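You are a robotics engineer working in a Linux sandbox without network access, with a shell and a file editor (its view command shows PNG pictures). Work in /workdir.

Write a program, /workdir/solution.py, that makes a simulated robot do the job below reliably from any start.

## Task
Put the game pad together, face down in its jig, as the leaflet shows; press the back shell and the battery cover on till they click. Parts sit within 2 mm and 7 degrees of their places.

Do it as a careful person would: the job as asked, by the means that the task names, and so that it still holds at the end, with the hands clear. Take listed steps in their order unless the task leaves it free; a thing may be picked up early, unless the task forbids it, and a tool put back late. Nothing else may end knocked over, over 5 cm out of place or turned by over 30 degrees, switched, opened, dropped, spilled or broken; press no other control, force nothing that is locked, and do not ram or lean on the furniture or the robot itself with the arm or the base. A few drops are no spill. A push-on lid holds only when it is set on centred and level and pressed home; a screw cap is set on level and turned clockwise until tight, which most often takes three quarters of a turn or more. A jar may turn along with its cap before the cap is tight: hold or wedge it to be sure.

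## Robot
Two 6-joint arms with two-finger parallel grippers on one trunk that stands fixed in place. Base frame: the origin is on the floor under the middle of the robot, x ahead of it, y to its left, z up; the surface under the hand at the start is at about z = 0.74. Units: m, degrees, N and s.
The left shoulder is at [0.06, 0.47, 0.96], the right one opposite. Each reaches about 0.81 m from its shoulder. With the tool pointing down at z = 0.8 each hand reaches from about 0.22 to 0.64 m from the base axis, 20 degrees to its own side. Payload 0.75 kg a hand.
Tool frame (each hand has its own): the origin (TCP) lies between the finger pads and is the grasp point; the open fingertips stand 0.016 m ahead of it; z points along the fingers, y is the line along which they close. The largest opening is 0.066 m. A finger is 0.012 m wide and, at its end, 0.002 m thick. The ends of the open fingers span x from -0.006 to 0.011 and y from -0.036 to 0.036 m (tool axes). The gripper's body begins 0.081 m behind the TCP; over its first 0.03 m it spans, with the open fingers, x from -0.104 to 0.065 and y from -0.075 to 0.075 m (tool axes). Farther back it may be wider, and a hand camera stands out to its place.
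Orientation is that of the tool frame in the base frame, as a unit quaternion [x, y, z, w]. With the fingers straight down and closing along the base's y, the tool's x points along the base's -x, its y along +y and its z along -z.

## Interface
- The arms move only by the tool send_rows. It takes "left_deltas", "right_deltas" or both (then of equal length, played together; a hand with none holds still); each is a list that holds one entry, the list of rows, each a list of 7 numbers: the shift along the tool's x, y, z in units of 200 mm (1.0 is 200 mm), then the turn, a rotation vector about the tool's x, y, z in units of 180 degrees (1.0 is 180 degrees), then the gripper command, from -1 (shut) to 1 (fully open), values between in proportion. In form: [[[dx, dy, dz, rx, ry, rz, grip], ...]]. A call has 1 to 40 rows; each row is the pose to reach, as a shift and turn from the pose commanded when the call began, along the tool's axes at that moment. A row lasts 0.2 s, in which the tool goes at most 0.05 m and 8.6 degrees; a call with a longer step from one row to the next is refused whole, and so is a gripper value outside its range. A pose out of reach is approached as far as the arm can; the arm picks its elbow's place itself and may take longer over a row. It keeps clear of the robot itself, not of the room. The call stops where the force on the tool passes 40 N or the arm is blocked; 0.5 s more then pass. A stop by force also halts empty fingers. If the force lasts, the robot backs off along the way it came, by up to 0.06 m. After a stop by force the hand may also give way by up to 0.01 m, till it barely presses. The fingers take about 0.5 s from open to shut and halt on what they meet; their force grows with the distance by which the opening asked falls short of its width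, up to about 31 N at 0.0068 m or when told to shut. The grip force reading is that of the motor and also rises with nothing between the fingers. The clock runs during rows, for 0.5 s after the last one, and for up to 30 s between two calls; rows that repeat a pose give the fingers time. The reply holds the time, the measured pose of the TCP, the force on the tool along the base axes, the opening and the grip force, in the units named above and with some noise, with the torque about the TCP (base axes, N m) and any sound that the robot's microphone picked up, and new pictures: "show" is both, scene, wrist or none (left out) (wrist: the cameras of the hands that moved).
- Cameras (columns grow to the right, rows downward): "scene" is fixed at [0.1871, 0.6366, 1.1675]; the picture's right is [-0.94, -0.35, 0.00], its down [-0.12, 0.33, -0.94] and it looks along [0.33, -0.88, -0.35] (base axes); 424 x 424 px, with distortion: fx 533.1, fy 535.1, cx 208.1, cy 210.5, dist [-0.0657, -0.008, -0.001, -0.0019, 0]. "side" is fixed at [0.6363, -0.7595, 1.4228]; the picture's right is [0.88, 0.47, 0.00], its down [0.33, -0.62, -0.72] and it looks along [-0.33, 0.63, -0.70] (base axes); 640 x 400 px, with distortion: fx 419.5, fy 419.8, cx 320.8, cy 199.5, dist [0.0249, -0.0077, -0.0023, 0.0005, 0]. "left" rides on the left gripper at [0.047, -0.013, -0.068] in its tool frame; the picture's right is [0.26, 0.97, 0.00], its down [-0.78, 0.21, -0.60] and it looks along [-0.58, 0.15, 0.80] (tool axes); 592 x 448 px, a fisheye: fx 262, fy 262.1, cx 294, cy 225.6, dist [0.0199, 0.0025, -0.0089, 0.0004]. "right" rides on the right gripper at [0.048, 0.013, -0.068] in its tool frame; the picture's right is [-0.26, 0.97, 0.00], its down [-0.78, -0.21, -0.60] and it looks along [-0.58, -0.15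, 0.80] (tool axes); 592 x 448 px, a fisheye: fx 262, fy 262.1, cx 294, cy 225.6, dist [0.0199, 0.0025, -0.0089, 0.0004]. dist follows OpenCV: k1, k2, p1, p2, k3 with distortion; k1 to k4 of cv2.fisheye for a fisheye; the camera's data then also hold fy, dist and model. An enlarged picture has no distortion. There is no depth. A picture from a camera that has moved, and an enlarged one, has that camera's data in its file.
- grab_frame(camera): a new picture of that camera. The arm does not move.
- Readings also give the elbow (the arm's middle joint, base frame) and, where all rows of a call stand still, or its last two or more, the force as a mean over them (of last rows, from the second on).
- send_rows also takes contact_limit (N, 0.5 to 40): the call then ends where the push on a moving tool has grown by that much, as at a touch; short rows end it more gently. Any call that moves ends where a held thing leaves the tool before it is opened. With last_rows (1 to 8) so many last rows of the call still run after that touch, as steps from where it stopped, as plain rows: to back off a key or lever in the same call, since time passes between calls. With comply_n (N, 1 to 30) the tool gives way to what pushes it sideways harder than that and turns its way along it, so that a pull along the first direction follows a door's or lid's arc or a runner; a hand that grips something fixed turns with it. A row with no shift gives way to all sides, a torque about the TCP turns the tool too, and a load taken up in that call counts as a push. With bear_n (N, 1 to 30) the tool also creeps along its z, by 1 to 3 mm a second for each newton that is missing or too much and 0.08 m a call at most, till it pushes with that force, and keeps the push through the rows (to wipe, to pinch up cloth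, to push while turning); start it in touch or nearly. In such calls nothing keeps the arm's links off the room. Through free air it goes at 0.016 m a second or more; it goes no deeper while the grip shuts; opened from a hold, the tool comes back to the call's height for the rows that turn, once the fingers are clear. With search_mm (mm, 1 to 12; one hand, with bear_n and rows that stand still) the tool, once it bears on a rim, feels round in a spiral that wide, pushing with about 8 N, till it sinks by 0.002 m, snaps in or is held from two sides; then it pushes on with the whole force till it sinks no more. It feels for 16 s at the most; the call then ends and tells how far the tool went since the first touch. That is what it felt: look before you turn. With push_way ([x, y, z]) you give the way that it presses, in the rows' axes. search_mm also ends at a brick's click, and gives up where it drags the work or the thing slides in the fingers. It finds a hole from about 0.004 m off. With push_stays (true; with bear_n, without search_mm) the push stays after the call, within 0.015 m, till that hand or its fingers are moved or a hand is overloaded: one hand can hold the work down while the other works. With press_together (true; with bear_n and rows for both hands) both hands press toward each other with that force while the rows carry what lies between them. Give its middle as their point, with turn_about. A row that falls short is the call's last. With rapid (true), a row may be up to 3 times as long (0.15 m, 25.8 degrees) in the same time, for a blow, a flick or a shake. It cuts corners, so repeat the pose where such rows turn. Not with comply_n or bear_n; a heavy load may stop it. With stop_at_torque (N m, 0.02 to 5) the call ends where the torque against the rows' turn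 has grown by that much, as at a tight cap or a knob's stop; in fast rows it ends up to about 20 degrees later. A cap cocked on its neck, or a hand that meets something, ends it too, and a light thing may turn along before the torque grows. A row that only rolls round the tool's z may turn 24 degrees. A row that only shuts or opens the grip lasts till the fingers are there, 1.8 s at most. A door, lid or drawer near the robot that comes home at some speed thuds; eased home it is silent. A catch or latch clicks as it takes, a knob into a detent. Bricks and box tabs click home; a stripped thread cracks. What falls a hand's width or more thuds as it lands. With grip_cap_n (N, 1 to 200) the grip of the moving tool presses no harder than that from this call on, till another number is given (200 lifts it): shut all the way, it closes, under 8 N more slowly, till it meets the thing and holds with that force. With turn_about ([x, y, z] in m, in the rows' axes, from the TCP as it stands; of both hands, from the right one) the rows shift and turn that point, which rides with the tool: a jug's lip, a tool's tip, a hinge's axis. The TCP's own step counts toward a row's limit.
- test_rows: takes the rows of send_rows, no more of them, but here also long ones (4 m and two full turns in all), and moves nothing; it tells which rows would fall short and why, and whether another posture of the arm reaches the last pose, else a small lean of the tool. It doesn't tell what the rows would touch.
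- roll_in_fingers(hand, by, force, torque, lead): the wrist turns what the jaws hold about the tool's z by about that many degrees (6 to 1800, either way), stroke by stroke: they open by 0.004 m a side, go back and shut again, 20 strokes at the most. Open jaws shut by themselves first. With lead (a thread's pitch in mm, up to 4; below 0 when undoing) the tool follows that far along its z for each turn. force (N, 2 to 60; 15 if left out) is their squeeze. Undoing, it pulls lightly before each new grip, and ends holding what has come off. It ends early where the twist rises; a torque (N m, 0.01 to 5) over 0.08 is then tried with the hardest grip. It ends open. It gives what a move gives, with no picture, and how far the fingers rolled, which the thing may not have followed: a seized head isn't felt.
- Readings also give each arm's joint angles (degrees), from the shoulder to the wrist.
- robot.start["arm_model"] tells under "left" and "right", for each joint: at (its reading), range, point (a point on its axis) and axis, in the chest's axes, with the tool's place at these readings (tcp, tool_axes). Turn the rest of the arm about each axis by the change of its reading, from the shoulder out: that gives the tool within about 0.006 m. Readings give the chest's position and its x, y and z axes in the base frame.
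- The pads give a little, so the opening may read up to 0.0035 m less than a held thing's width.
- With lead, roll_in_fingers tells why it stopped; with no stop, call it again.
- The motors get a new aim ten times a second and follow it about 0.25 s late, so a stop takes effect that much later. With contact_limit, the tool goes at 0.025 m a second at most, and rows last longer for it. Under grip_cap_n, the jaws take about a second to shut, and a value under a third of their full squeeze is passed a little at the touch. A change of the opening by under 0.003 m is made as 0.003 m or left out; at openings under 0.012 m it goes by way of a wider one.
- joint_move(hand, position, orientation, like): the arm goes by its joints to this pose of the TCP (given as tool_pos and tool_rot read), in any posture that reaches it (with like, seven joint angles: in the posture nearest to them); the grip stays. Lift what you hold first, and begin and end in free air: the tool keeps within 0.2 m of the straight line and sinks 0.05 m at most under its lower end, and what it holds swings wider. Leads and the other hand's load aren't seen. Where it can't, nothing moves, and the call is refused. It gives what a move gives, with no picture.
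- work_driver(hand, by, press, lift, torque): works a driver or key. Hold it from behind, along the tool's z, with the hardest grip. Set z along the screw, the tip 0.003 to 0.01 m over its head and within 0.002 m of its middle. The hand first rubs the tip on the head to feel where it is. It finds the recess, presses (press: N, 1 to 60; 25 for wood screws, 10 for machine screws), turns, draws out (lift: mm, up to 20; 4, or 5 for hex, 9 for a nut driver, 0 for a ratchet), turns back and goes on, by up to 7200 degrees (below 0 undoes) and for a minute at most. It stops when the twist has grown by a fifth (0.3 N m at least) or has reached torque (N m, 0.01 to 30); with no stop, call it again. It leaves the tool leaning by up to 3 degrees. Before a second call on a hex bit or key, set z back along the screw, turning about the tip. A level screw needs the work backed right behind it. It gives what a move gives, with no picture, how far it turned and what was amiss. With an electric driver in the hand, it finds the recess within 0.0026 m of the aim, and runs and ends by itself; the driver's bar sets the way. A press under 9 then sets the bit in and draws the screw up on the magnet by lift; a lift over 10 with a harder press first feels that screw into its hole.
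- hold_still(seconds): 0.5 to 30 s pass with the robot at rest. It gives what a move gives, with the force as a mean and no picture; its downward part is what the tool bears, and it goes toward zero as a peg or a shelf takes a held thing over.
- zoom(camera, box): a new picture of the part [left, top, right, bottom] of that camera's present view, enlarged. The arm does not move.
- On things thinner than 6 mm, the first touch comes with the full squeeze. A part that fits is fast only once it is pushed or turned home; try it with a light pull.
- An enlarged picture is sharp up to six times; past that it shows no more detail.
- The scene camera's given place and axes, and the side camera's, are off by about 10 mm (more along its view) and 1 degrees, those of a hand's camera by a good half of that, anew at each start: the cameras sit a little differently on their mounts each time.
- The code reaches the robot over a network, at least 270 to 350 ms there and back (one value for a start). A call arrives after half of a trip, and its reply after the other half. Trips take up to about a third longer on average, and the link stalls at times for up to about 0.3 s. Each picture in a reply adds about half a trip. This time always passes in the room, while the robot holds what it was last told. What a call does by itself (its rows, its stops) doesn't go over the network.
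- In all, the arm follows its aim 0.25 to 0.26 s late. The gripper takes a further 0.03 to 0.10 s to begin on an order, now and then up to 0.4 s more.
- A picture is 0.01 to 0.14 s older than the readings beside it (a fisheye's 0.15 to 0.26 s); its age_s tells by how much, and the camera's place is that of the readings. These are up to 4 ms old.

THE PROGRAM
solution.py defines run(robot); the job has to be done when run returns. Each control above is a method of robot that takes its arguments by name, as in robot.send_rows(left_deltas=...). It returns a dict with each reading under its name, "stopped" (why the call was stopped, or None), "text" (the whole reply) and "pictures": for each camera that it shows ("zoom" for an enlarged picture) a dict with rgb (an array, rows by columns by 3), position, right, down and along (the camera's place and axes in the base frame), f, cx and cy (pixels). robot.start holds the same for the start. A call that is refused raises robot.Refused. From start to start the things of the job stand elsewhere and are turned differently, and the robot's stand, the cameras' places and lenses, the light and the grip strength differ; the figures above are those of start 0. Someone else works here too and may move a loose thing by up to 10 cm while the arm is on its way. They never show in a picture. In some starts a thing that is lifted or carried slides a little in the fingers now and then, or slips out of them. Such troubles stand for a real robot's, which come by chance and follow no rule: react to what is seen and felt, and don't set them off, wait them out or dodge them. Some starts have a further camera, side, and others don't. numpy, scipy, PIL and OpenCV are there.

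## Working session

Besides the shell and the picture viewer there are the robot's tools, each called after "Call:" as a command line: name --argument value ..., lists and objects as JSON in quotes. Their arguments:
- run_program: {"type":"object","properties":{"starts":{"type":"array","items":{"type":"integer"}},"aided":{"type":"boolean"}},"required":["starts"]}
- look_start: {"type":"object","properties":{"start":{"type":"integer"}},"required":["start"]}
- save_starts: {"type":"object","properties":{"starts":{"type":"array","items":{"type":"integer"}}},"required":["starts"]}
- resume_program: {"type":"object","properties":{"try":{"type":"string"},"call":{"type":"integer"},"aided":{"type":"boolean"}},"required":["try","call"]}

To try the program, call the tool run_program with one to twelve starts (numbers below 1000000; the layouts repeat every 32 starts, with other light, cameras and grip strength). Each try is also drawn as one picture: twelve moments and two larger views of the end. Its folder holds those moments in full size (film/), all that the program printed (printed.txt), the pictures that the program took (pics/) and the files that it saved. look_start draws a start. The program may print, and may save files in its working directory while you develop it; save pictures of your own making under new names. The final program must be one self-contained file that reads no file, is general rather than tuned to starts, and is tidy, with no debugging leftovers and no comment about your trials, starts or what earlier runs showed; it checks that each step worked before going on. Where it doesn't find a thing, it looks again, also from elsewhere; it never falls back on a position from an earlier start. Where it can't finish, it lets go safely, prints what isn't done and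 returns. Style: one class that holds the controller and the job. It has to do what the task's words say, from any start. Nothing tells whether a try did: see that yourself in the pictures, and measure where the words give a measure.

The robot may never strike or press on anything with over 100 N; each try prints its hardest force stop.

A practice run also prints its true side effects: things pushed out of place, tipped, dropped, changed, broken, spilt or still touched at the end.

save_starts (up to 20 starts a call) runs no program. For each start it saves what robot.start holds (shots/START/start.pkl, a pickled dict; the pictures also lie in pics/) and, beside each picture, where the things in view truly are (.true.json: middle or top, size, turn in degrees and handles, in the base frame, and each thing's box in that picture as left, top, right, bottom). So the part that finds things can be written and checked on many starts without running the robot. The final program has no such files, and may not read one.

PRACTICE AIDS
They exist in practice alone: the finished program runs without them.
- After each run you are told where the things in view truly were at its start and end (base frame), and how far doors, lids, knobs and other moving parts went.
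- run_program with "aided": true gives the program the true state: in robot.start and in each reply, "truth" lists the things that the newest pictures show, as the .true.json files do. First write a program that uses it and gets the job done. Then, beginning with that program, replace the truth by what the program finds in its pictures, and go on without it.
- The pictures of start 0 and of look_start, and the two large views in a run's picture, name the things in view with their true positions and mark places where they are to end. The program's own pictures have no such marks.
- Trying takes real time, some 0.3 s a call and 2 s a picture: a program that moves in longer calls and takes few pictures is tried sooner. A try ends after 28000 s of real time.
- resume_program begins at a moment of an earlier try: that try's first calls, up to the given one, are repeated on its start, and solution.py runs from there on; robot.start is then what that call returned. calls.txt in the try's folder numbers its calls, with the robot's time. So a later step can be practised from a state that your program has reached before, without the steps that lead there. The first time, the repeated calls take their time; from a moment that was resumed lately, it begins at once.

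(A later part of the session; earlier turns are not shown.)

```bash
cd /workdir; sed -n 1,420p core.py
```

```text
"""Put the game pad together in its jig.

Lengths are in millimetres. A pose is a 4 x 4 matrix; a part's frame lies in the middle of its
underside, with x along its length and z up. A hand's frame lies between the ends of its
fingers, with the axes of the tool.
"""
from collections import Counter
from contextlib import suppress
from itertools import product
from types import SimpleNamespace as Record

import cv2
import numpy as np
from numpy.linalg import inv, norm
from scipy import ndimage
from scipy.optimize import least_squares, linprog
from scipy.spatial import ConvexHull
from scipy.spatial.transform import Rotation


# ---------------------------------------------------------------------------- geometry

def rotation(vector):
    return cv2.Rodrigues(np.array(vector, float))[0]


def pose(position=(0, 0, 0), axes=np.eye(3)):
    matrix = np.eye(4)
    matrix[:3, :3], matrix[:3, 3] = axes, position
    return matrix


def flat(x=0, y=0, z=0, yaw=0):
    """A level pose, turned by yaw degrees."""
    return pose((x, y, z), rotation((0, 0, np.radians(yaw))))


def downward(position, heading, tilt):
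    """A hand pose with the fingers leaning from straight down toward the heading."""
    return flat(*position, heading) @ pose(axes=rotation((0, -np.radians(tilt), 0)) @ np.diag([-1.0, 1.0, -1.0]))


def step(change):
    """The pose for a small shift and rotation vector."""
    return pose(change[:3], rotation(change[3:]))


def difference(start, end):
    """The shift and rotation vector from start to end, in the axes of start."""
    relative = inv(start) @ end
    return np.r_[relative[:3, 3], Rotation.from_matrix(relative[:3, :3]).as_rotvec()]


def apply(matrix, points):
    return points @ matrix[:3, :3].T + matrix[:3, 3]


def spread(x, y, z, tilt, yaw, pitch=None):
    """The covariance of a pose from its standard deviations in millimetres and degrees."""
    return np.diag(np.r_[x, y, z, np.radians([tilt, pitch or tilt, yaw])] ** 2)


def carry_spread(covariance, placed):
    """The covariance of a pose in its own axes, from that of the frame in which it is placed."""
    back = placed[:3, :3].T
    adjoint = np.block([[back, back @ np.cross(placed[:3, 3], np.eye(3))], [np.zeros((3, 3)), back]])
    return adjoint @ covariance @ adjoint.T


def lean(matrix):
    """By how many degrees a pose's z leans from the upright."""
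    return np.degrees(np.arccos(np.clip(matrix[..., 2, 2], -1, 1)))


def lowest_tip(hand):
    """The height of the lowest corner of the fingertips."""
    return hand[2, 3] - 5 * abs(hand[2, 0])


def wrap(angle):
    return (angle + np.pi) % (2 * np.pi) - np.pi


def ramp(value, low, high):
    return np.clip((value - low) / (high - low), 0, 1)


def disc(radius):
    return cv2.getStructuringElement(cv2.MORPH_ELLIPSE, (2 * radius + 1,) * 2)


def outline(length, width, radius, z, at=(0, 0), corner_points=9):
    """The points of a level rectangle with round corners."""
    points = []
    for quarter, signs in enumerate([(1, 1), (-1, 1), (-1, -1), (1, -1)]):
        angles = (quarter + np.linspace(0, 1, corner_points)) * np.pi / 2
        centre = np.multiply(signs, (length / 2 - radius, width / 2 - radius)) + at
        points.append(centre + radius * np.c_[np.cos(angles), np.sin(angles)])
    points = np.vstack(points)
    return np.c_[points, np.full(len(points), z)]


def circle(radius, z, at=(0, 0)):
    return outline(2 * radius, 2 * radius, radius, z, at)


def solid(*outlines, hollow=False):
    """The convex body round some outlines. A hollow one hides nothing."""
    points = np.vstack(outlines)
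    planes = np.unique(ConvexHull(points).equations.round(5), axis=0)
    return Record(points=points, planes=planes, hollow=hollow)


def block(length, width, radius, bottom, top, at=(0, 0), bevels=(0, 0), corner_points=9, hollow=False):
    """An upright body, bevelled at the bottom and at the top."""
    levels = [(bevels[0], bottom), (0, bottom + bevels[0]), (0, top - bevels[1]), (bevels[1], top)]
    return solid(*[outline(length - 2 * inset, width - 2 * inset, max(radius - inset, 0.3 * radius), z, at,
                           corner_points) for inset, z in levels], hollow=hollow)


def peg(radius, bottom, top, at=(0, 0), bevels=(0, 0)):
    return block(2 * radius, 2 * radius, radius, bottom, top, at, bevels)


def surface(shape, placed):
    """The corner points of a shape at a pose."""
    return apply(placed, np.vstack([body.points for body in shape.solids]))


def postures(shape):
    """The poses in which a shape can rest on level ground, with its middle over the origin; upright first."""
    profile = surface(shape, np.eye(4))[:, 1:]
    hull, poses = ConvexHull(profile), []
    for (y, z, offset), (a, b) in zip(hull.equations, hull.simplices):
        if y > -0.01 and norm(profile[a] - profile[b]) > 5.5:
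            axes = rotation((-np.arctan2(y, -z), 0, 0))
            poses.append(pose((0, -axes[1, 2] * shape.size[2] / 2, -offset), axes))
    return sorted(poses, key=lean)


# ---------------------------------------------------------------------------- the parts

PINS = [(-24, -18), (24, -18), (-60, 18), (60, 18)]
CATCHES = [(14, 3, (0, -26)), (14, 3, (0, 26)), (3, 14, (-70, 0)), (3, 14, (70, 0))]
DIAMOND = np.array([(12, 0), (0, 12), (-12, 0), (0, -12)])
CROSS = [(x, y) for a, b in [(1, 0), (0, 1), (-1, 0), (0, -1)]
         for x, y in np.array([(13.88, -4.88), (13.88, 4.88), (4.88, 4.88)]) @ [(a, b), (-b, a)]]


# Solids give a part's outline. Marks are borders of its colour and creases are other sharp edges.
SHAPES = {
    'front shell': Record(
        size=(146, 58, 19),
        solids=[block(146, 58, 14.1, 14.9, 19, hollow=True)]
        + [solid(circle(1.5, 18.7, at), circle(1.5, 25.5, at), circle(0.6, 28, at)) for at in PINS],
        marks=[circle(5.64, 16, at) for at in DIAMOND + (42, 0)] + [circle(3.87, 16, (x, -6)) for x in (-9, 9)]
        + [np.array([(x - 42, y, 16) for x, y in CROSS])],
        creases=[outline(142, 54, 12.1, 19)]),
    'button': Record(
        size=(13, 13, 11.5), marks=[], creases=[circle(6.62, 11), circle(6.62, 8.9), circle(4, 0)],
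        solids=[peg(6.62, 8.9, 11.6, bevels=(0, 0.6)), solid(circle(4, 0), circle(5.3, 1.6), circle(5.3, 8.9))]),
    'key': Record(
        size=(31, 31, 11.5), marks=[], creases=[circle(15.55, 10.8)],
        solids=[peg(15.55, 8.5, 11.5, bevels=(0, 0.7))]
        + [block(*sides, 0.1, 0, 8.5, bevels=(0.9, 0), corner_points=2) for sides in [(27.1, 9.1), (9.1, 27.1)]]),
    'strip': Record(
        size=(32, 11, 10.4), marks=[], creases=[outline(31.85, 11, 3, 10.1)],
        solids=[block(31.85, 11, 3, 8, 10.4, bevels=(0.4, 0.3))]
        + [peg(3.55, 0, 8, (x, 0), bevels=(0.6, 0)) for x in (-9, 9)]),
    'rubber': Record(
        size=(44, 44, 4), solids=[block(43.9, 43.9, 5.1, 0, 2.45)], creases=[outline(43.9, 43.9, 5.1, 2.45)],
        marks=[circle(2.62, 3.25, at) for at in DIAMOND] + [circle(2, 2.45, (x, -x)) for x in (-18, 18)]),
    'board': Record(
        size=(132, 46, 7), solids=[block(132.1, 45.9, 6, 0.9, 1.5)], creases=[],
        marks=[circle(2, 1.5, at) for at in PINS]),
    'back shell': Record(
        size=(146, 58, 18),
        solids=[block(146, 58, 14.1, 0, 13.7, bevels=(0, 0.3)), block(46, 29.9, 2, 13.7, 18, hollow=True)],
        marks=[outline(5.1, 6.1, 0.1, 13.9, (x, 0)) for x in (-6.5, 6.5)],
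        creases=[outline(42, 26, 0.3, 18), outline(145.7, 57.7, 14, 13.6)]),
    'battery': Record(
        size=(41, 25, 9), marks=[], creases=[],
        solids=[block(40.75, 24.8, 0.9, 0, 9, bevels=(0.7, 0.7), corner_points=2)]),
    'cover': Record(
        size=(50, 34, 12), marks=[], creases=[outline(46.4, 30.4, 0.5, 0), outline(50.3, 34.3, 2.6, 10.5)],
        solids=[block(50.3, 34.3, 2.6, 0, 11.9, bevels=(0, 0.8))]),
}

# What each kind of part looks like: its shape and its colour.
KINDS = {
    'front shell': ('front shell', 'teal'), 'direction key': ('key', 'dark'), 'start strip': ('strip', 'dark'),
    'orange button': ('button', 'orange'), 'cream button': ('button', 'cream'), 'rubber': ('rubber', 'white'),
    'board': ('board', 'green'), 'back shell': ('back shell', 'teal'), 'battery': ('battery', 'yellow'),
    'cover': ('cover', 'teal'),
}

TOPPLING = ('direction key', 'start strip', 'orange button', 'cream button', 'cover')

# The jig with the front shell in it, from the outside in, for keeping the fingers clear.
JIG = [outline(193.5, 79.2, 2, 4.8), outline(158.8, 70.8, 18, 14.9), outline(146, 58, 14, 19), outline(142, 54, 12, 16),
       *[outline(length, width, 0.5, 23, at) for length, width, at in CATCHES], *[circle(1.5, 28, at) for at in PINS]]

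FLOOR = block(146, 58, 14, 1, 16)

# How each shape may be gripped: the force, the heights of the fingertips in its frame (the first is
# preferred) and the grips, each as the hand's heading, the width between the fingers and a shift along the heading.
ALL_ROUND = range(0, 360, 15)
GRIPS = {
    'button': (24, (6.4, 7.5, 8.7), [(heading, 13, 0) for heading in ALL_ROUND]),
    'key': (24, (6.6, 7.5, 8.5), [(heading, 31, 0) for heading in ALL_ROUND]),
    'strip': (24, (6, 7, 8), [(heading, 32, shift) for heading in (90, 270) for shift in (0, 2.5)] + [(0, 11, 0), (180, 11, 0)]),
    'rubber': (12, (-2, 0), [(heading, 44, shift) for heading in (0, 90, 180, 270) for shift in (0, -8)]),
    'board': (16, (-2, 0), [(heading, 46, shift) for heading in (0, 180) for shift in (18, -18, -35)]),
    'back shell': (16, (6,), [(heading, 58, shift) for heading in (0, 180) for shift in (0, -15, -30)]),
    'battery': (16, (4.5,), [(0, 25, 0), (90, 41, 0), (180, 25, 0), (270, 41, 0)]),
    'cover': (12, (5,), [(0, 34, 0), (90, 50, 0), (180, 34, 0), (270, 50, 0)]),
}

# Where each shape may be pressed on.
PRESS_SPOTS = {
    'button': [(x, y, 11.5) for x, y in DIAMOND / 4], 'key': [(x, y, 11.5) for x, y in DIAMOND / 2],
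    'strip': [(-7, 0, 10.4), (7, 0, 10.4)],
    'rubber': [(-10, 10, 2.5), (10, -10, 2.5)], 'board': [(-48, -4, 1.5), (48, -4, 1.5)],
    'back shell': [(0, 0, 13.9), (-50, 0, 13.7), (50, 0, 13.7)], 'battery': [(-10, 0, 9), (10, 0, 9)],
    'cover': [(0, 0, 11.9), (-14, 0, 11.9), (14, 0, 11.9)],
}

# The leaflet's steps: the part, what it goes onto, its seat there, the turns at which it fits,
# how far above the seat it begins to engage and whether it has to click.
STEPS = [Record(kind=kind, base=base, seat=seat, turns=turns, entry=entry, clicks=clicks)
         for kind, base, seat, turns, entry, clicks in [
    ('direction key', 'front shell', flat(-42, 0, 7.5), (0, 90, 180, 270), 8.5, False),
    ('start strip', 'front shell', flat(0, -6, 8), (0, 180), 8, False),
    ('orange button', 'front shell', flat(30, 0, 7.4), ALL_ROUND, 8.6, False),
    ('orange button', 'front shell', flat(42, -12, 7.4), ALL_ROUND, 8.6, False),
    ('cream button', 'front shell', flat(42, 12, 7.4), ALL_ROUND, 8.6, False),
    ('cream button', 'front shell', flat(54, 0, 7.4), ALL_ROUND, 8.6, False),
    ('rubber', 'front shell', flat(-42, 0, 19), (0, 180), 9, False),
    ('rubber', 'front shell', flat(42, 0, 19), (90, 270), 9, False),
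    ('board', 'front shell', flat(0, 0, 23), (0,), 5, False),
    ('back shell', 'front shell', flat(0, 0, 19), (0, 180), 4.5, True),
    ('battery', 'back shell', flat(0, 0, 13.9), (0, 180), 4.1, False),
    ('cover', 'back shell', flat(0, 0, 13.7), (0, 180), 4.5, True),
]]

TABLE_HEIGHT = 740.0
REST_HEIGHT = 13.5
WORK_RADIUS = 420.0                                          # how far from the jig parts are sought and laid
MAP_CORNER, MAP_SIZE = np.array([200, -560]), (600, 1120)    # the top view: 1 mm a cell, rows along x
JOINTS = [0, 1, 3, 4, 5, 6]                                  # the readings that belong to real joints
SHOULDER, BEND, WRIST = 1, 4, [3, 4, 5]
FULL_OPENING = 66.0
VIEW_SHIFTS = [(0, 0), (-55, -35), (35, 55)]                 # for each round of wide pictures
WRIST_TO_TIPS = 216.0
ARM_LENGTH = 606.0
PICK_GAP, RELEASE_GAP = 9.0, 4.0                             # how much wider than a part the fingers open
GOOD_MATCH, FAIR_MATCH = 0.84, 0.7                           # shares of a part's edges that a picture must show
CROSSING = 70.0                                              # at this height a held part clears the game pad
TOPPLED = 35.0                                               # degrees of lean
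RIGHTING_TILTS = range(-40, 60, 10)
RELAY_COST = 9.0
MAX_REACH = 585.0                                            # from the shoulder to the wrist
LEEWAY = 10.0                                                # by how much an arm may exceed its limits at need
SHOULDER_LEVEL = np.radians(80.5)                            # the shoulder's reading with the upper arm level
TRUNK_FRONT = 258.0                                          # how far ahead a low hand must stay


class Unreachable(RuntimeError):
    """The arm cannot take a pose."""


class GamePadAssembler:
    """Controls both arms and does the job."""

    def __init__(self, robot):
        self.robot = robot
        self.arms = [self.describe_arm(name) for name in ('left', 'right')]
        self.busy = self.arms[1]  # the arm that has the middle of the table
        self.table = TABLE_HEIGHT
        self.shell = None       # the front shell's record, as for a part
        self.parts = []         # the loose ones
        self.fitted = []
        self.sightings = []     # (arm, joint angles, pose of the shell in the camera's frame)
        self.clicked = False    # whether a catch was heard to take since the last part was picked up
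        self.mat = None         # which map cells belong to the work area
        self.clutter = None     # how high the things that are no parts may stand, per map cell

    # ------------------------------------------------------------------------ kinematics

    def describe_arm(self, name):
        start = self.robot.start
        model, chest = start['arm_model'][name], np.array(start['chest position'])
        axes = np.array(model['axis'])[JOINTS]
        points = (np.array(model['point'])[JOINTS] + chest) * 1000
        arm = Record(
            name=name, side=1 if name == 'left' else -1, axes=axes / norm(axes, axis=1)[:, None], points=points,
            shoulder=points[1], zero=np.radians(model['at'])[JOINTS], limits=np.radians(model['range'])[JOINTS],
            home=pose((model['tcp'] + chest) * 1000, Rotation.from_matrix(np.transpose(model['tool_axes'])).as_matrix()),
            aim=None, grip=FULL_OPENING, bias=np.zeros(6), slack=np.zeros(6), errors=np.zeros(12), white=None)
        arm.limits[3], arm.limits[BEND, 0] = (-2, 2), np.radians(6)    # a straight wrist may flip over
        self.read(arm, start)
        picture = start['pictures'][name]
        camera = Rotation.from_matrix(np.transpose([picture['right'], picture['down'], picture['along']]))
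        arm.mount = inv(self.forward(arm, arm.q)[0]) @ pose(np.multiply(picture['position'], 1000), camera.as_matrix())
        arm.tips = inv(arm.mount) @ flat(3, 0, 16)
        return arm

    @staticmethod
    def forward(arm, q):
        """The tool's pose and Jacobian at the given joint readings."""
        chain, axes, points = np.eye(4), [], []
        for axis, point, angle in zip(arm.axes, arm.points, q - arm.zero):
            axes.append(chain[:3, :3] @ axis)
            points.append(apply(chain, point))
            turn = rotation(axis * angle)
            chain = chain @ pose(point - turn @ point, turn)
        tool = chain @ arm.home
        return tool, np.vstack([np.cross(axes, tool[:3, 3] - points).T, np.transpose(axes)])

    def tool_error(self, arm, q, goal):
        tool, jacobian = self.forward(arm, q)
        turn = Rotation.from_matrix(goal[:3, :3] @ tool[:3, :3].T).as_rotvec()
        return np.r_[goal[:3, 3] - tool[:3, 3], turn], jacobian

    def inverse(self, arm, goal, q):
        for _ in range(30):
            error, jacobian = self.tool_error(arm, q, goal)
            if norm(error[:3]) < 0.005 and norm(error[3:]) < 2e-5:
                return q
            change = np.linalg.lstsq(jacobian, error, rcond=1e-6)[0]
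            q = q + change * min(1, 0.2 / np.abs(change).max())
        raise Unreachable('a pose is out of reach')

    def camera_pose(self, arm, q, errors=None):
        """Where the hand camera truly is, given the errors of the joints' zeros and of its mount."""
        errors = arm.errors if errors is None else errors
        return self.forward(arm, q + errors[:6])[0] @ arm.mount @ step(errors[6:])

    def hand_pose(self, arm):
        return self.camera_pose(arm, arm.q) @ arm.tips

    def joints_for(self, arm, hand, near):
        tool = hand @ inv(arm.mount @ step(arm.errors[6:]) @ arm.tips)
        q = self.inverse(arm, tool, near + arm.errors[:6]) - arm.errors[:6]
        if (q < np.minimum(arm.limits[:, 0], arm.q - 0.01)).any() or (q > np.maximum(arm.limits[:, 1], arm.q + 0.01)).any():
            raise Unreachable('a pose is beyond the range of a joint')
        return q

    @staticmethod
    def reach(arm, hands):
        """How far the wrist is from the shoulder at these hand poses."""
        return norm(hands[..., :3, 3] - WRIST_TO_TIPS * hands[..., :3, 2] - arm.shoulder, axis=-1)

    @staticmethod
    def bearings(arm, hands):
        """The direction from the shoulder to the hand, and the hand's heading from that direction."""
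        azimuth = np.arctan2(hands[..., 1, 3] - arm.shoulder[1], hands[..., 0, 3] - arm.shoulder[0])
        return azimuth, wrap(np.arctan2(-hands[..., 0, 1], hands[..., 1, 1]) - azimuth)

    def strain(self, arm, hands, leeway=0):
        """How awkward the hand poses are for the arm; infinite where it must not go."""
        reach, turn = self.reach(arm, hands), np.degrees(self.bearings(arm, hands)[1])
        wrist = hands[..., :3, 3] - WRIST_TO_TIPS * hands[..., :3, 2] - arm.shoulder
        out = norm(wrist[..., :2], axis=-1)
        elbow, rise = np.arccos(np.clip(reach / ARM_LENGTH, 0, 1)), np.arctan2(wrist[..., 2], out)
        outward = (wrist[..., :2] * hands[..., :2, 2]).sum(-1) / out
        bend = np.degrees(np.arctan2(-hands[..., 2, 2], outward) - elbow + rise - arm.errors[BEND])
        travel = np.degrees(arm.limits[SHOULDER, 1] + arm.errors[SHOULDER] - SHOULDER_LEVEL + elbow + rise)
        room = hands[..., 0, 3] - 110 * hands[..., 0, 2].clip(0) + 0.3 * (hands[..., 2, 3] - self.table) - TRUNK_FRONT
        cost = (((reach - 520).clip(0) / 20) ** 2 + (turn / 80) ** 2 + ((25 - bend).clip(0) / 10) ** 2
                + (2 - travel).clip(0) ** 2 + ((20 - room).clip(0) / 8) ** 2)
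        allowed = ((reach < MAX_REACH + leeway) & (np.abs(turn) < 135 + leeway) & (bend > 10 - leeway / 4) & (bend < 100)
                   & (travel > 0.8 - leeway / 12) & (room > -leeway / 3))
        return np.where(allowed, cost, np.inf)

    # ------------------------------------------------------------------------ motion

    def read(self, arm, reply):
        """Take the arm's state from a reply. The joint and tool readings together beat their rounding."""
        q = np.radians(reply[f'{arm.name}_joint angles'])[JOINTS]
        tool = pose(np.multiply(reply[f'{arm.name}_tool_pos'], 1000),
                    Rotation.from_quat(reply[f'{arm.name}_tool_rot']).as_matrix())
        error, jacobian = self.tool_error(arm, q, tool)
        weights = 1 / np.repeat([0.1, 7e-4], 3)
        system = np.vstack([jacobian * weights[:, None], np.eye(6) / 5.5e-4])
        arm.q = q + np.linalg.lstsq(system, np.r_[error * weights, np.zeros(6)], rcond=None)[0]
        arm.opening = reply[f'{arm.name}_opening'] * 1000

    def dead_band(self, arm, q):
        """How far each joint sags from its aim, and how far the aim must lead to overcome its friction."""
        lever = norm((self.forward(arm, q)[0][:3, 3] - arm.shoulder)[:2]) / 1000
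        sag = np.radians([0, 2.8 * lever, 0.32, 0, 0.07, 0]) + arm.bias
        return sag, np.radians([0.16, 0.55 + 1.3 * lever, 0.47, 0.1, 0.2, 0.15]) + arm.slack

    def take_aim(self, arm):
        """Command the arm to stay where it is, so that the commanded pose is known."""
        arm.aim = self.forward(arm, arm.q - self.dead_band(arm, arm.q)[0])[0]
        self.read(arm, self.robot.joint_move(hand=arm.name, position=(arm.aim[:3, 3] / 1000).tolist(),
                                             orientation=Rotation.from_matrix(arm.aim[:3, :3]).as_quat().tolist()))

    def unflip(self, arm):
        """Bring a wrist that has flipped over back to its usual posture, well above the table."""
        self.send(arm, [flat(z=100) @ arm.aim])
        usual = arm.q * (1, 1, 1, 1, -1, 1) - np.pi * np.sign(arm.q) * (0, 0, 0, 1, 0, 1)
        self.follow(arm, list(np.linspace(arm.q, usual, 24)), touching=True)

    def send(self, arm, aims, **options):
        """Play the tool poses as rows. Returns the last reply; a stop drops the rows after it."""
        rows = []
        for aim in aims:
            last = rows[-1] if rows else arm.aim
            change = difference(last, aim)
            count = int(max(norm(change[:3]) / 45, norm(change[3:]) / 0.14)) + 1
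            rows += [last @ step(change * (i + 1) / count) for i in range(count)]
        for batch in np.array_split(rows, -(-len(rows) // 40)):
            deltas = [[*(difference(arm.aim, row) / np.repeat([200, np.pi], 3)).tolist(),
                       2 * float(arm.grip) / FULL_OPENING - 1] for row in batch]
            reply = self.robot.send_rows(**{f'{arm.name}_deltas': [deltas]}, **options)
            self.read(arm, reply)
            self.clicked |= any(sound in reply['text'] for sound in ('snap', 'click'))
```

```bash
cd /workdir; sed -n 420,860p core.py
```

```text
            self.clicked |= any(sound in reply['text'] for sound in ('snap', 'click'))
            arm.aim = batch[-1]
            astray = difference(self.forward(arm, arm.q)[0], arm.aim)
            if 'out of reach' in reply['text']:
                self.take_aim(arm)
                raise Unreachable('the arm falls short of a pose')
            if reply['stopped'] or norm(astray[:3]) > 60 or norm(astray[3:]) > 0.25:
                self.take_aim(arm)
                break
        return reply

    def line(self, arm, start, end, pace):
        """Hand poses along a straight line, at most pace apart and closer toward its ends."""
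        swing = sum(self.bearings(arm, end)) - sum(self.bearings(arm, start))
        tilt = difference(start, pose(axes=rotation((0, 0, -swing))) @ end)[3:]
        shift = end[:3, 3] - start[:3, 3]
        count = int(1.5 * max(norm(shift) / pace, abs(swing) / 0.12, norm(tilt) / 0.09)) + 1
        return np.array([pose(start[:3, 3] + shift * share,
                              rotation((0, 0, swing * share)) @ start[:3, :3] @ rotation(tilt * share))
                         for share in (1 - np.cos(np.linspace(0, np.pi, count + 1)[1:])) / 2])

    def route(self, arm, waypoints, pace):
        """Joint angles along straight lines through the hand poses."""
        path = [arm.q]
        for start, end in zip([self.hand_pose(arm), *waypoints], waypoints):
            for hand in self.line(arm, start, end, pace):
                q = self.joints_for(arm, hand, path[-1])
                path += list(np.linspace(path[-1], q, int(np.abs(q - path[-1]).max() / 0.2) + 2)[1:])
        return path

    def follow(self, arm, path, touching):
        """Take the joints along a path.

        The aim leads each joint by its friction. At the end it goes to the middle of the dead
        band, where the joint does not creep. Free moves also refine the dead band's model.
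        """
        aims, lead = [], np.zeros(6)
        for before, q in zip(path, path[1:]):
            sag, band = self.dead_band(arm, q)
            lead = np.clip(lead + 15 * (q - before), -band, band)
            if not aims:
                aims.append(before - sag + 0.8 * lead)
            aims.append(q - sag + lead)
        aims += [aims[-1], path[-1] - sag]
        reply = self.send(arm, [self.forward(arm, q)[0] for q in aims])
        if not touching and not reply['stopped']:
            miss = np.clip(arm.q - path[-1], -0.006, 0.006)
            arm.bias += 0.15 * miss
            arm.slack = np.clip(arm.slack - 0.05 * miss * lead / band, -0.001, 0.003)
        return reply

    def move(self, arm, *waypoints, pace=35, touching=False):
        return self.follow(arm, self.route(arm, waypoints, pace), touching)

    def creep(self, arm, goal, point, joints, touching=False, stir=0, drift=(0, 0)):
        """Make a small move with only some joints, while friction holds the others.

        The point that rides with the hand goes where the goal pose has it; the wrist alone cannot
        set its height. With stir, the wrist then feels round in a spiral, out to that radius and
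        back, and makes up for the drift that the soft arm shows when it presses on something.
        """
        hand = self.hand_pose(arm)
        now = apply(hand @ inv(goal), point)
        tool, jacobian = self.forward(arm, arm.q + arm.errors[:6])
        jacobian[:3] += np.cross(jacobian[3:].T, now - tool[:3, 3]).T

        def turns(change, moving):
            weights = np.array([1, 1, SHOULDER in moving, 12, 12, 60])
            return np.eye(6)[:, moving] @ np.linalg.pinv((jacobian[:, moving].T * weights).T) @ (change * weights)

        end = arm.q + turns(np.r_[point - now, hand[:3, :3] @ difference(hand, goal)[3:]], joints)
        path = list(np.linspace(arm.q, end, int(norm(point - now) / 1.5) + 2))
        if stir:
            turn = np.arange(32) / 8
            spiral = stir * np.interp(turn, (0, 1.5, 4), (0.3, 1, 0.1)) * np.exp(2j * np.pi * turn) - complex(*drift)
            path += [end + turns(np.r_[spot.real, spot.imag, np.zeros(4)], WRIST) for spot in spiral]
        return self.follow(arm, path, touching)

    def raised(self, arm, hand, height):
        """The hand pose lifted to that height above the table, and drawn in as far as the arm's length requires."""
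        lifted = flat(z=max(0, self.table + height - hand[2, 3])) @ hand
        excess = max(0, self.reach(arm, lifted) - max(self.reach(arm, hand), MAX_REACH))
        inward = (arm.shoulder - hand[:3, 3])[:2]
        return flat(*excess * inward / norm(inward)) @ lifted

    def travel(self, arm, goal, height=CROSSING):
        """Go to a pose, crossing the table with the fingertips at least that far above it.

        Where the wrist cannot swing straight round, it takes an easy posture on the way.
        """
        if arm.q[BEND] < 0:
            self.unflip(arm)
        here = self.hand_pose(arm)
        if norm((goal - here)[:2, 3]) < 15 and norm(difference(here, goal)[3:]) < 0.2:
            height = max(here[2, 3], goal[2, 3]) - self.table
        start, end = (self.raised(arm, hand, height) for hand in (here, goal))
        try:
            self.move(arm, start, end, goal)
        except Unreachable:
            middle = self.easiest_hand((start + end)[:3, 3] / 2 + (0, 0, 50), 0, [arm])[1]
            self.move(arm, start, middle, end, goal)

    def set_grip(self, arm, opening, **options):
        arm.grip = float(np.clip(opening, 0, FULL_OPENING))
        self.send(arm, [arm.aim], **options)

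    def park(self, arm):
        self.travel(arm, downward((310, arm.side * 330, self.table + 190), 0, 0), 130)

    # ------------------------------------------------------------------------ pictures

    def photograph(self, arm, points=None):
        """A picture from the hand camera: the whole view, or enlarged round the given points."""
        if points is None:
            picture = self.robot.grab_frame(camera=arm.name)['pictures'][arm.name]
        else:
            wide = self.robot.start['pictures'][arm.name]
            height, width = wide['rgb'].shape[:2]
            pixels = self.project(Record(lens=wide), apply(inv(self.camera_pose(arm, arm.q)), points))
            low, high = np.clip([pixels.min(0), pixels.max(0)], (60, 0), (width - 60, height))
            half = np.clip((high - low).max() / 2, 50, height / 2 - 20)
            centre = np.clip((low + high) / 2, half, np.subtract((width, height), half))
            box = [int(value) for value in np.r_[centre - half, centre + half]]
            picture = self.robot.zoom(camera=arm.name, box=box)['pictures']['zoom']
        return Record(arm=arm, q=arm.q, opening=arm.opening, lens=picture, rgb=picture['rgb'].astype(np.float32))

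    @staticmethod
    def project(view, points):
        """The pixels of points that are given in the camera's frame."""
        lens = view.lens
        if lens.get('model') == 'fisheye':
            radius = np.maximum(norm(points[..., :2], axis=-1), 1e-9)
            angle = np.arctan2(radius, points[..., 2])
            scale = angle * np.polyval([*lens['dist'][::-1], 1], angle ** 2) / radius
        else:
            scale = 1 / np.maximum(points[..., 2], 1e-3)
        return points[..., :2] * scale[..., None] * lens['f'] + (lens['cx'], lens['cy'])

    @staticmethod
    def sample(image, pixels, border=cv2.BORDER_REPLICATE):
        return cv2.remap(image, pixels.astype(np.float32), None, cv2.INTER_LINEAR, borderMode=border)

    @staticmethod
    def tints(rgb, blur=1.0):
        """The logarithms of red over green, of blue over green and of the brightness."""
        levels = np.log(cv2.GaussianBlur(rgb, (0, 0), blur) + 4)
        return np.dstack([levels[..., 0] - levels[..., 1], levels[..., 2] - levels[..., 1], levels.mean(2)])

    @staticmethod
    def commonest_tint(tints):
        """The tint that prevails among the bright pixels, which is the table's."""
        bright = tints[tints[:, 2] > np.percentile(tints[:, 2], 90) - 0.6]
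        tint = np.median(bright, axis=0)
        for _ in range(5):
            tint = np.median(bright[norm(bright[:, :2] - tint[:2], axis=1) < 0.06], axis=0)
        return tint

    @staticmethod
    def colour_map(tints, colour):
        """How well each pixel matches a colour, from 0 to 1. The tints are relative to the table's."""
        red, blue, light = np.moveaxis(tints, 2, 0)
        warm = red - blue
        return {
            'table': lambda: ramp(np.hypot(red, blue), 0.05, 0.03) * ramp(light, -0.7, -0.5),
            'teal': lambda: ramp(red, -0.07, -0.16) * ramp(blue - 0.25 * red, -0.05, 0),
            'green': lambda: ramp(red, -0.04, -0.14) * ramp(blue - 0.25 * red, -0.02, -0.07),
            'orange': lambda: ramp(red, 0.16, 0.26) * ramp(red + 0.7 * blue, 0.04, 0.1),
            'yellow': lambda: ramp(blue, -0.18, -0.3) * ramp(red + 0.6 * blue, 0, -0.05),
            'cream': lambda: ramp(warm + 0.4 * light.clip(0), 0.11, 0.17) * ramp(warm, 0.45, 0.35) * ramp(red, 0, 0.04),
            'white': lambda: ramp(red, 0.015, 0.035) * ramp(warm, 0.25, 0.15) * ramp(light, -0.5, -0.3),
            'dark': lambda: (ramp(light - 12 * red.clip(0, 0.05), -0.7, -0.85) * ramp(red, -0.14, -0.05)
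                             * ramp(warm, 0.35, 0.2)),
        }[colour]().astype(np.float32)

    # ------------------------------------------------------------------------ fitting shapes to pictures

    @staticmethod
    def fingers(opening, length=60, margin=0.0):
        """The ends of both fingers, as bodies in the hand's frame."""
        corners = []
        for back in (-margin, length):
            near, far = 5.03 + 0.194 * back + margin, -5.03 - 0.342 * back - margin
            inner = opening / 2 - 0.08 + 0.095 * back - margin
            outer = opening / 2 + 1.42 + 0.459 * back + margin
            corners += [(x, y, -back) for x in (near, far) for y in (inner, outer)]
        return [solid(np.multiply(corners, (1, side, 1))) for side in (1, -1)]

    @staticmethod
    def hidden(body, eye, points, behind=False):
        """Which points the body hides from the eye; with behind, also those that it stands behind."""
        normals, offsets = body.planes[:, :3], body.planes[:, 3] + 0.05
        slopes = (points - eye) @ normals.T
        crossings = -(normals @ eye + offsets) / np.where(np.abs(slopes) < 1e-9, 1e-9, slopes)
        enter = np.where(slopes < 0, crossings, 0).max(1)
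        leave = np.where(slopes >= 0, crossings, np.inf).min(1)
        return enter < (leave if behind else np.minimum(leave, 1))

    def visible_edges(self, view, shape, placed, obstacles):
        """Points on the shape's edges that the camera sees at that pose in its frame.

        Returns the points, their pixels, the edges' normals in the picture (pointing away from
        the part's colour) and their types: 0 for an outline, 1 for a mark, 2 for a crease.
        """
        loops = []
        for body in shape.solids:
            rays = apply(placed, body.points)
            image = np.float32(rays[:, :2] / rays[:, 2:].clip(1))
            loops.append((body.points[cv2.convexHull(image, clockwise=True, returnPoints=False)[:, 0]], 0))
        loops += [(loop[::-1], 1) for loop in shape.marks] + [(loop, 2) for loop in shape.creases]
        points, ahead, types = [], [], []
        for loop, kind in loops:
            loop = np.vstack([loop, loop[:1]])
            along = np.r_[0, np.cumsum(norm(np.diff(loop, axis=0), axis=1))]
            places = np.linspace(0.03, along[-1], int(np.clip(along[-1] / 0.8, 12, 200)), endpoint=False)
            for target, offset in ((points, 0), (ahead, 0.02)):
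                target.append(np.transpose([np.interp(places + offset, along, column) for column in loop.T]))
            types.append(np.full(len(places), kind))
        points, ahead, types = np.vstack(points), np.vstack(ahead), np.concatenate(types)
        in_camera = apply(placed, points)
        pixels = self.project(view, in_camera)
        tangents = self.project(view, apply(placed, ahead)) - pixels
        normals = tangents[:, ::-1] * (-1, 1) / norm(tangents, axis=1)[:, None].clip(1e-9)
        seen = ((pixels > 4) & (pixels < np.subtract(view.rgb.shape[1::-1], 4))).all(1)
        for bodies, frame, behind in [(shape.solids, placed, False), *obstacles]:
            for body in bodies:
                if not body.hollow and seen.any():
                    seen[seen] = ~self.hidden(body, inv(frame)[:3, 3], apply(inv(frame), in_camera[seen]), behind)
        return points[seen], pixels[seen], normals[seen], types[seen]

    def edge_offsets(self, image, pixels, normals, radius):
        """How far along its normal each edge truly lies, in pixels, and how distinct it is."""
        offsets = np.linspace(-1.3, 1.3, 41) * radius[:, None]
        profiles = np.mean([self.sample(image, (pixels + side * normals[:, ::-1] * (1, -1))[:, None]
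                                        + offsets[..., None] * normals[:, None]) for side in (-1.5, 0, 1.5)], axis=0)
        if image.ndim == 2:
            response = ndimage.correlate1d(profiles, np.r_[np.ones(5), 0, -np.ones(5)] / 5, axis=1).clip(0)
        else:
            slopes = norm(np.gradient(profiles, axis=1), axis=2) / (offsets[:, 1:2] - offsets[:, :1])
            response = np.sqrt(slopes / 10)
        peaks = (response[:, 1:-1] >= response[:, 2:]) & (response[:, 1:-1] > response[:, :-2])
        nearness = np.exp(-(offsets / radius[:, None]) ** 2 * (0.5 if image.ndim == 2 else 1.0))
        scores = (response * nearness)[:, 1:-1] * peaks
        rows, best = np.arange(len(pixels)), scores.argmax(1) + 1
        before, top, after = (response[rows, best + i] for i in (-1, 0, 1))
        fraction = np.clip(0.5 * (before - after) / np.minimum(before - 2 * top + after, -1e-6), -1, 1)
        return offsets[rows, best] + fraction * 0.065 * radius, ramp(top, 0.2, 0.6) * (scores.max(1) > 0)

    def refine(self, view, shape, start, guess, covariance, stages, obstacles):
        """Pull a shape's pose onto the picture's edges, in stages of (image, search radius).

        Returns the pose, the share of edge points that match and how many more match than miss.
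        """
        placed, prior = start, inv(covariance)
        for image, radius in stages:
            points, pixels, normals, types = self.visible_edges(view, shape, placed, obstacles)
            if len(points) < 15:
                return Record(pose=guess, match=0.0, support=-np.inf)
            reach = np.maximum(radius * view.lens['f'] / apply(placed, points)[:, 2], 2.5)
            offsets, strength = self.edge_offsets(image, pixels, normals, reach)
            if image.ndim == 2:
                strength *= types <= (radius <= 4)
            strength *= min(1, (8 if radius > 1 else 50) / len(points))
            jacobian = np.transpose([((self.project(view, apply(placed @ step(change), points)) - pixels)
                                      * normals).sum(1) for change in np.eye(6) * 1e-4]) * 1e4
            noise, change, pull = np.maximum(reach / 5, 0.7), np.zeros(6), prior @ difference(guess, placed)
            for softness in (4, 2, 1, 1, 1):
                misses = (offsets - jacobian @ change) / noise
                weights = strength / (1 + (misses / softness) ** 2) / noise ** 2
                change = np.linalg.solve((jacobian.T * weights) @ jacobian + prior, jacobian.T @ (weights * offsets) - pull)
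            placed = placed @ step(change)
        matched = (strength > 0.3 * strength.max()) & (np.abs(misses) < 1.5)
        change = difference(guess, placed)
        return Record(pose=placed, match=matched.mean(), support=(2 * matched - 1).sum() - change @ prior @ change / 2)

    def fit(self, view, shape, colour, guess, covariance, obstacles=(), turns=(0,)):
        """Fit a shape to a picture, from a guess of its pose in the camera's frame.

        One search first follows the border of the part's colour, another only sharp edges. The
        better one is tried again at each of the turns (degrees) that the part may have. Besides
        what refine gives, the result tells how much of the part's top has the right colour.
        """
        tints = self.tints(view.rgb, 1.5)
        tints -= np.r_[view.arm.white[:2], np.percentile(tints[..., 2], 80)].astype(np.float32)
        colours = self.colour_map(tints, colour)
        edges = cv2.GaussianBlur(np.sqrt(view.rgb / view.rgb.mean() * 30000), (0, 0), 0.8)
        doubt = np.sqrt(np.diag(covariance))
        widest = min(3 * doubt[:3].max() + doubt[3:].max() * shape.size[0], 0.7 * shape.size[0])
        fine = [(edges, radius) for radius in (1.2, 0.8, 0.5, 0.35, 0.3)]
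        searches = [[(colours, radius) for radius in (30, 15, 15, 8, 8, 4, 4, 2) if radius <= widest],
                    [(edges, radius) for radius in (4, 4, 2.5, 2) if radius <= widest]]
        best = max((self.refine(view, shape, guess, guess, covariance, stages, obstacles)
                    for stages in [searches[0] + fine, searches[1] + fine, fine[1:]]), key=lambda result: result.support)
        others = [self.refine(view, shape, best.pose @ flat(yaw=turn), guess @ flat(yaw=turn), covariance, fine, obstacles)
                  for turn in turns[1:]]
        best = max([best, *others], key=lambda result: result.support)
        _, pixels, normals, types = self.visible_edges(view, shape, best.pose, obstacles)
        inside = (pixels - normals * 1.5 * view.lens['f'] / best.pose[2, 3])[types == 0]
        best.tone = 1.0
        if len(inside):
            rim, middle = self.sample(colours, np.array([inside, (inside + inside.mean(0)) / 2])).mean(1)
            best.tone = min(rim, middle + 0.15)
        return best

    def finger_obstacles(self, view):
        return [(self.fingers(view.opening, margin=0.8), view.arm.tips, True)]

    @staticmethod
    def corners(shape, margin):
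        length, width, height = shape.size
        return np.vstack([outline(length + 2 * margin, width + 2 * margin, width / 4 + margin, z, corner_points=3)
                          for z in (-margin / 2, height + margin / 2)])

    # ------------------------------------------------------------------------ finding things on the table

    def top_view(self, view, height):
        """The tints of a wide picture, laid flat on a level at that height above the table."""
        cells = np.moveaxis(np.indices(MAP_SIZE), 0, 2) + MAP_CORNER
        points = apply(inv(self.camera_pose(view.arm, view.q)), np.dstack([cells, np.full(MAP_SIZE, self.table + height)]))
        tints = self.tints(self.sample(view.rgb, self.project(view, points), cv2.BORDER_CONSTANT))
        tints -= view.arm.white.astype(np.float32)
        bare = (np.hypot(tints[..., 0], tints[..., 1]) < 0.04) & (tints[..., 2] > -0.8)
        coarse = np.float32([np.where(bare, tints[..., 2], 0)[::4, ::4], bare[::4, ::4]])
        total, count = ndimage.gaussian_filter(coarse, (0, 6, 6))
        tints[..., 2] -= cv2.resize(total / (count + 1e-3), MAP_SIZE[::-1])
        return tints

    def detect(self, view, kinds):
        """Patches in a wide picture that have the colour and size of these kinds of part.

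        A plausible one also has the expected details and lies on the bare table or on the rest.
        """
        tints = self.top_view(view, 8)
        eye = self.camera_pose(view.arm, view.q)[:3, 3]
        table = self.colour_map(tints, 'table')
        ground, on_table = (np.zeros(MAP_SIZE), True) if self.mat is None else (self.ground_map(None), self.mat.any(1)[:, None])
        found = []
        for kind in kinds:
            shape, colour = SHAPES[KINDS[kind][0]], KINDS[kind][1]
            mask = (self.colour_map(tints, colour) > 0.5) & on_table
            if kind == 'cover' and self.fitted:
                rays = apply(self.shell.pose, block(150, 62, 15, 10, 35).points) - eye
                mask &= ~self.footprint(eye + rays * (self.table + 8 - eye[2]) / rays[:, 2:])
            mask = ndimage.binary_opening(mask, iterations=6 if kind == 'direction key' else 2)
            for contour in cv2.findContours(mask.astype(np.uint8), cv2.RETR_EXTERNAL, cv2.CHAIN_APPROX_NONE)[0]:
                (column, row), sides, angle = cv2.minAreaRect(contour)
                centre = np.add((row, column), MAP_CORNER)
                slant = norm(centre - eye[:2]) / (eye[2] - self.table)
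                base = min(self.map_value(ground, centre), 40)
                size = (np.sort(sides)[::-1] + 1) * (1 - max(base - 8, 0) / (eye[2] - self.table))
                excess = (size - shape.size[:2]) / (5 + 0.09 * np.array(shape.size[:2]))
                excess /= np.where(excess > 0, 1 + slant, 1)
                fill = cv2.contourArea(contour) / max(sides[0] * sides[1], 1)
                if abs(excess[0]) > 1.3 or not -2.5 < excess[1] < 1.5 or fill < 0.45 or slant > 2:
                    continue
                patch = cv2.drawContours(np.zeros(MAP_SIZE, np.uint8), [contour], 0, 1, -1)
                distance = cv2.distanceTransform(1 - patch, cv2.DIST_L2, 3)
                surround, beyond = (table[(distance > near) & (distance < near + 6)].mean() for near in (4, 28))
                pierced = (norm(np.argwhere(patch > mask) - (row, column), axis=1) > 25).sum() > 25
                light = tints[cv2.erode(patch, np.ones((9, 9))) > 0, 2]
                plausible = np.abs(excess).max() < 1 and fill > 0.6 and {
                    'rubber': len(light) and np.median(light) - light.min() > 0.5, 'board': True,
                    'front shell': pierced and beyond > 0.45 and surround < 0.65,
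                    'back shell': surround > 0.45 and not pierced}.get(kind, surround > 0.45)
                if kind in ('rubber', 'board') and surround < 0.75:
                    base = max(base, REST_HEIGHT)
                seen_at = base + (17 if kind == 'front shell' else 0.55 * shape.size[2])
                centre += (eye[:2] - centre) * (seen_at - 8) / (eye[2] - self.table - 8)
                yaw = 90 - angle if sides[0] > sides[1] else -angle
                found.append(Record(kind=kind, shape=shape, colour=colour, pose=flat(*centre, self.table + base, yaw),
                                    plausible=plausible, doubt=slant + norm(excess) + 3 * (not plausible)))
        return found

    def front_shells(self, views):
        found = [part for view in views for part in self.detect(view, ['front shell']) if part.plausible]
        return sorted(found, key=lambda part: part.doubt)

    @staticmethod
    def same(part, other):
        """Whether two records stand for one thing."""
        return (other.colour == part.colour and (part.kind, other.kind) != ('cover', 'back shell')
                and norm((other.pose - part.pose)[:2, 3]) < 4 + other.shape.size[1] / 2)

    @staticmethod
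    def overlap(part, other):
        """Whether two records claim the same room."""
        return norm((other.pose - part.pose)[:2, 3]) < (part.shape.size[1] + other.shape.size[1]) / 2

    def unknown_parts(self, views, kinds):
        """What may be parts of these kinds in the wide pictures and is not yet known, the likeliest first."""
        found = []
        for part in sorted((part for view in views for part in self.detect(view, kinds)), key=lambda part: part.doubt):
            known = any(self.same(part, other) for other in self.fitted + self.parts + found)
            if not known and (self.mat is None or self.map_value(self.mat, part.pose[:3, 3])):
                found.append(part)
        return found

    def overviews(self, arm, shift):
        """Wide pictures of the arm's side of the table, from places that are shifted forward and outward."""
        views = []
        for x, y, heading, tilt in [(350, 70, 25, 0), (440, 130, 10, 10), (440, 300, 0, 5), (350, 300, -5, 0)]:
            place = (x + shift[0], arm.side * (y + shift[1]), self.table + 170)
            with suppress(Unreachable):
                self.travel(arm, downward(place, -arm.side * heading, tilt), 130)
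            views.append(self.photograph(arm))
        if arm.white is None:
            arm.white = self.commonest_tint(self.tints(views[0].rgb)[60:260, 200:400].reshape(-1, 3))
        return views

    def map_clutter(self, views):
        """Map the work area. What is not bare table stands low within it, and tall beyond the table's borders."""
        bare = np.max([self.colour_map(self.top_view(view, 0), 'table') for view in views], axis=0) > 0.5
        bare = ndimage.binary_opening(bare, iterations=3) | self.footprint(apply(self.shell.pose, outline(220, 105, 5, 0)))
        whole = bare.copy()
        for part in self.parts:
            raised = part.pose[2, 3] > self.table + 4
            patch = self.footprint(apply(part.pose, self.corners(part.shape, 35 if raised else 14)))
            whole |= patch & (part.shape.size[0] > 40)
            bare |= patch & (not raised)
        labels = ndimage.label(whole)[0]
        whole = ndimage.binary_fill_holes(labels == np.bincount(labels[whole]).argmax())
        distances = norm(np.moveaxis(np.indices(MAP_SIZE), 0, 2) + MAP_CORNER - self.shell.pose[:2, 3], axis=2)
        low = ndimage.binary_opening(whole & ~bare, iterations=4)
        near_edge = np.flatnonzero(whole.sum(1) > 300)[0]
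        whole[:near_edge + 20] = whole[near_edge + 20]
        self.mat = ndimage.binary_erosion(whole, iterations=10) & (distances < WORK_RADIUS)
        self.mat[:near_edge] = False
        labels = ndimage.label(self.mat)[0]
        self.mat = labels == np.bincount(labels[self.mat]).argmax()
        whole[:near_edge + 20] = True
        self.clutter = np.clip(2.5 * ndimage.distance_transform_edt(~whole), (REST_HEIGHT - 2) * low, 130)

    def survey(self, views):
        """Note the loose parts and the clutter round the jig. Returns whether all the parts were seen."""
        self.parts, self.mat = [], None
        off_jig = self.height_map(None, 3) == 0
        self.parts = [part for part in self.unknown_parts(views, list(KINDS)[1:])
                      if part.plausible and self.map_value(off_jig, part.pose[:3, 3])]
        self.map_clutter(views)
        self.parts = [part for part in self.parts if self.map_value(self.mat, part.pose[:3, 3])]
        return not Counter(task.kind for task in STEPS) - Counter(part.kind for part in self.parts)
```

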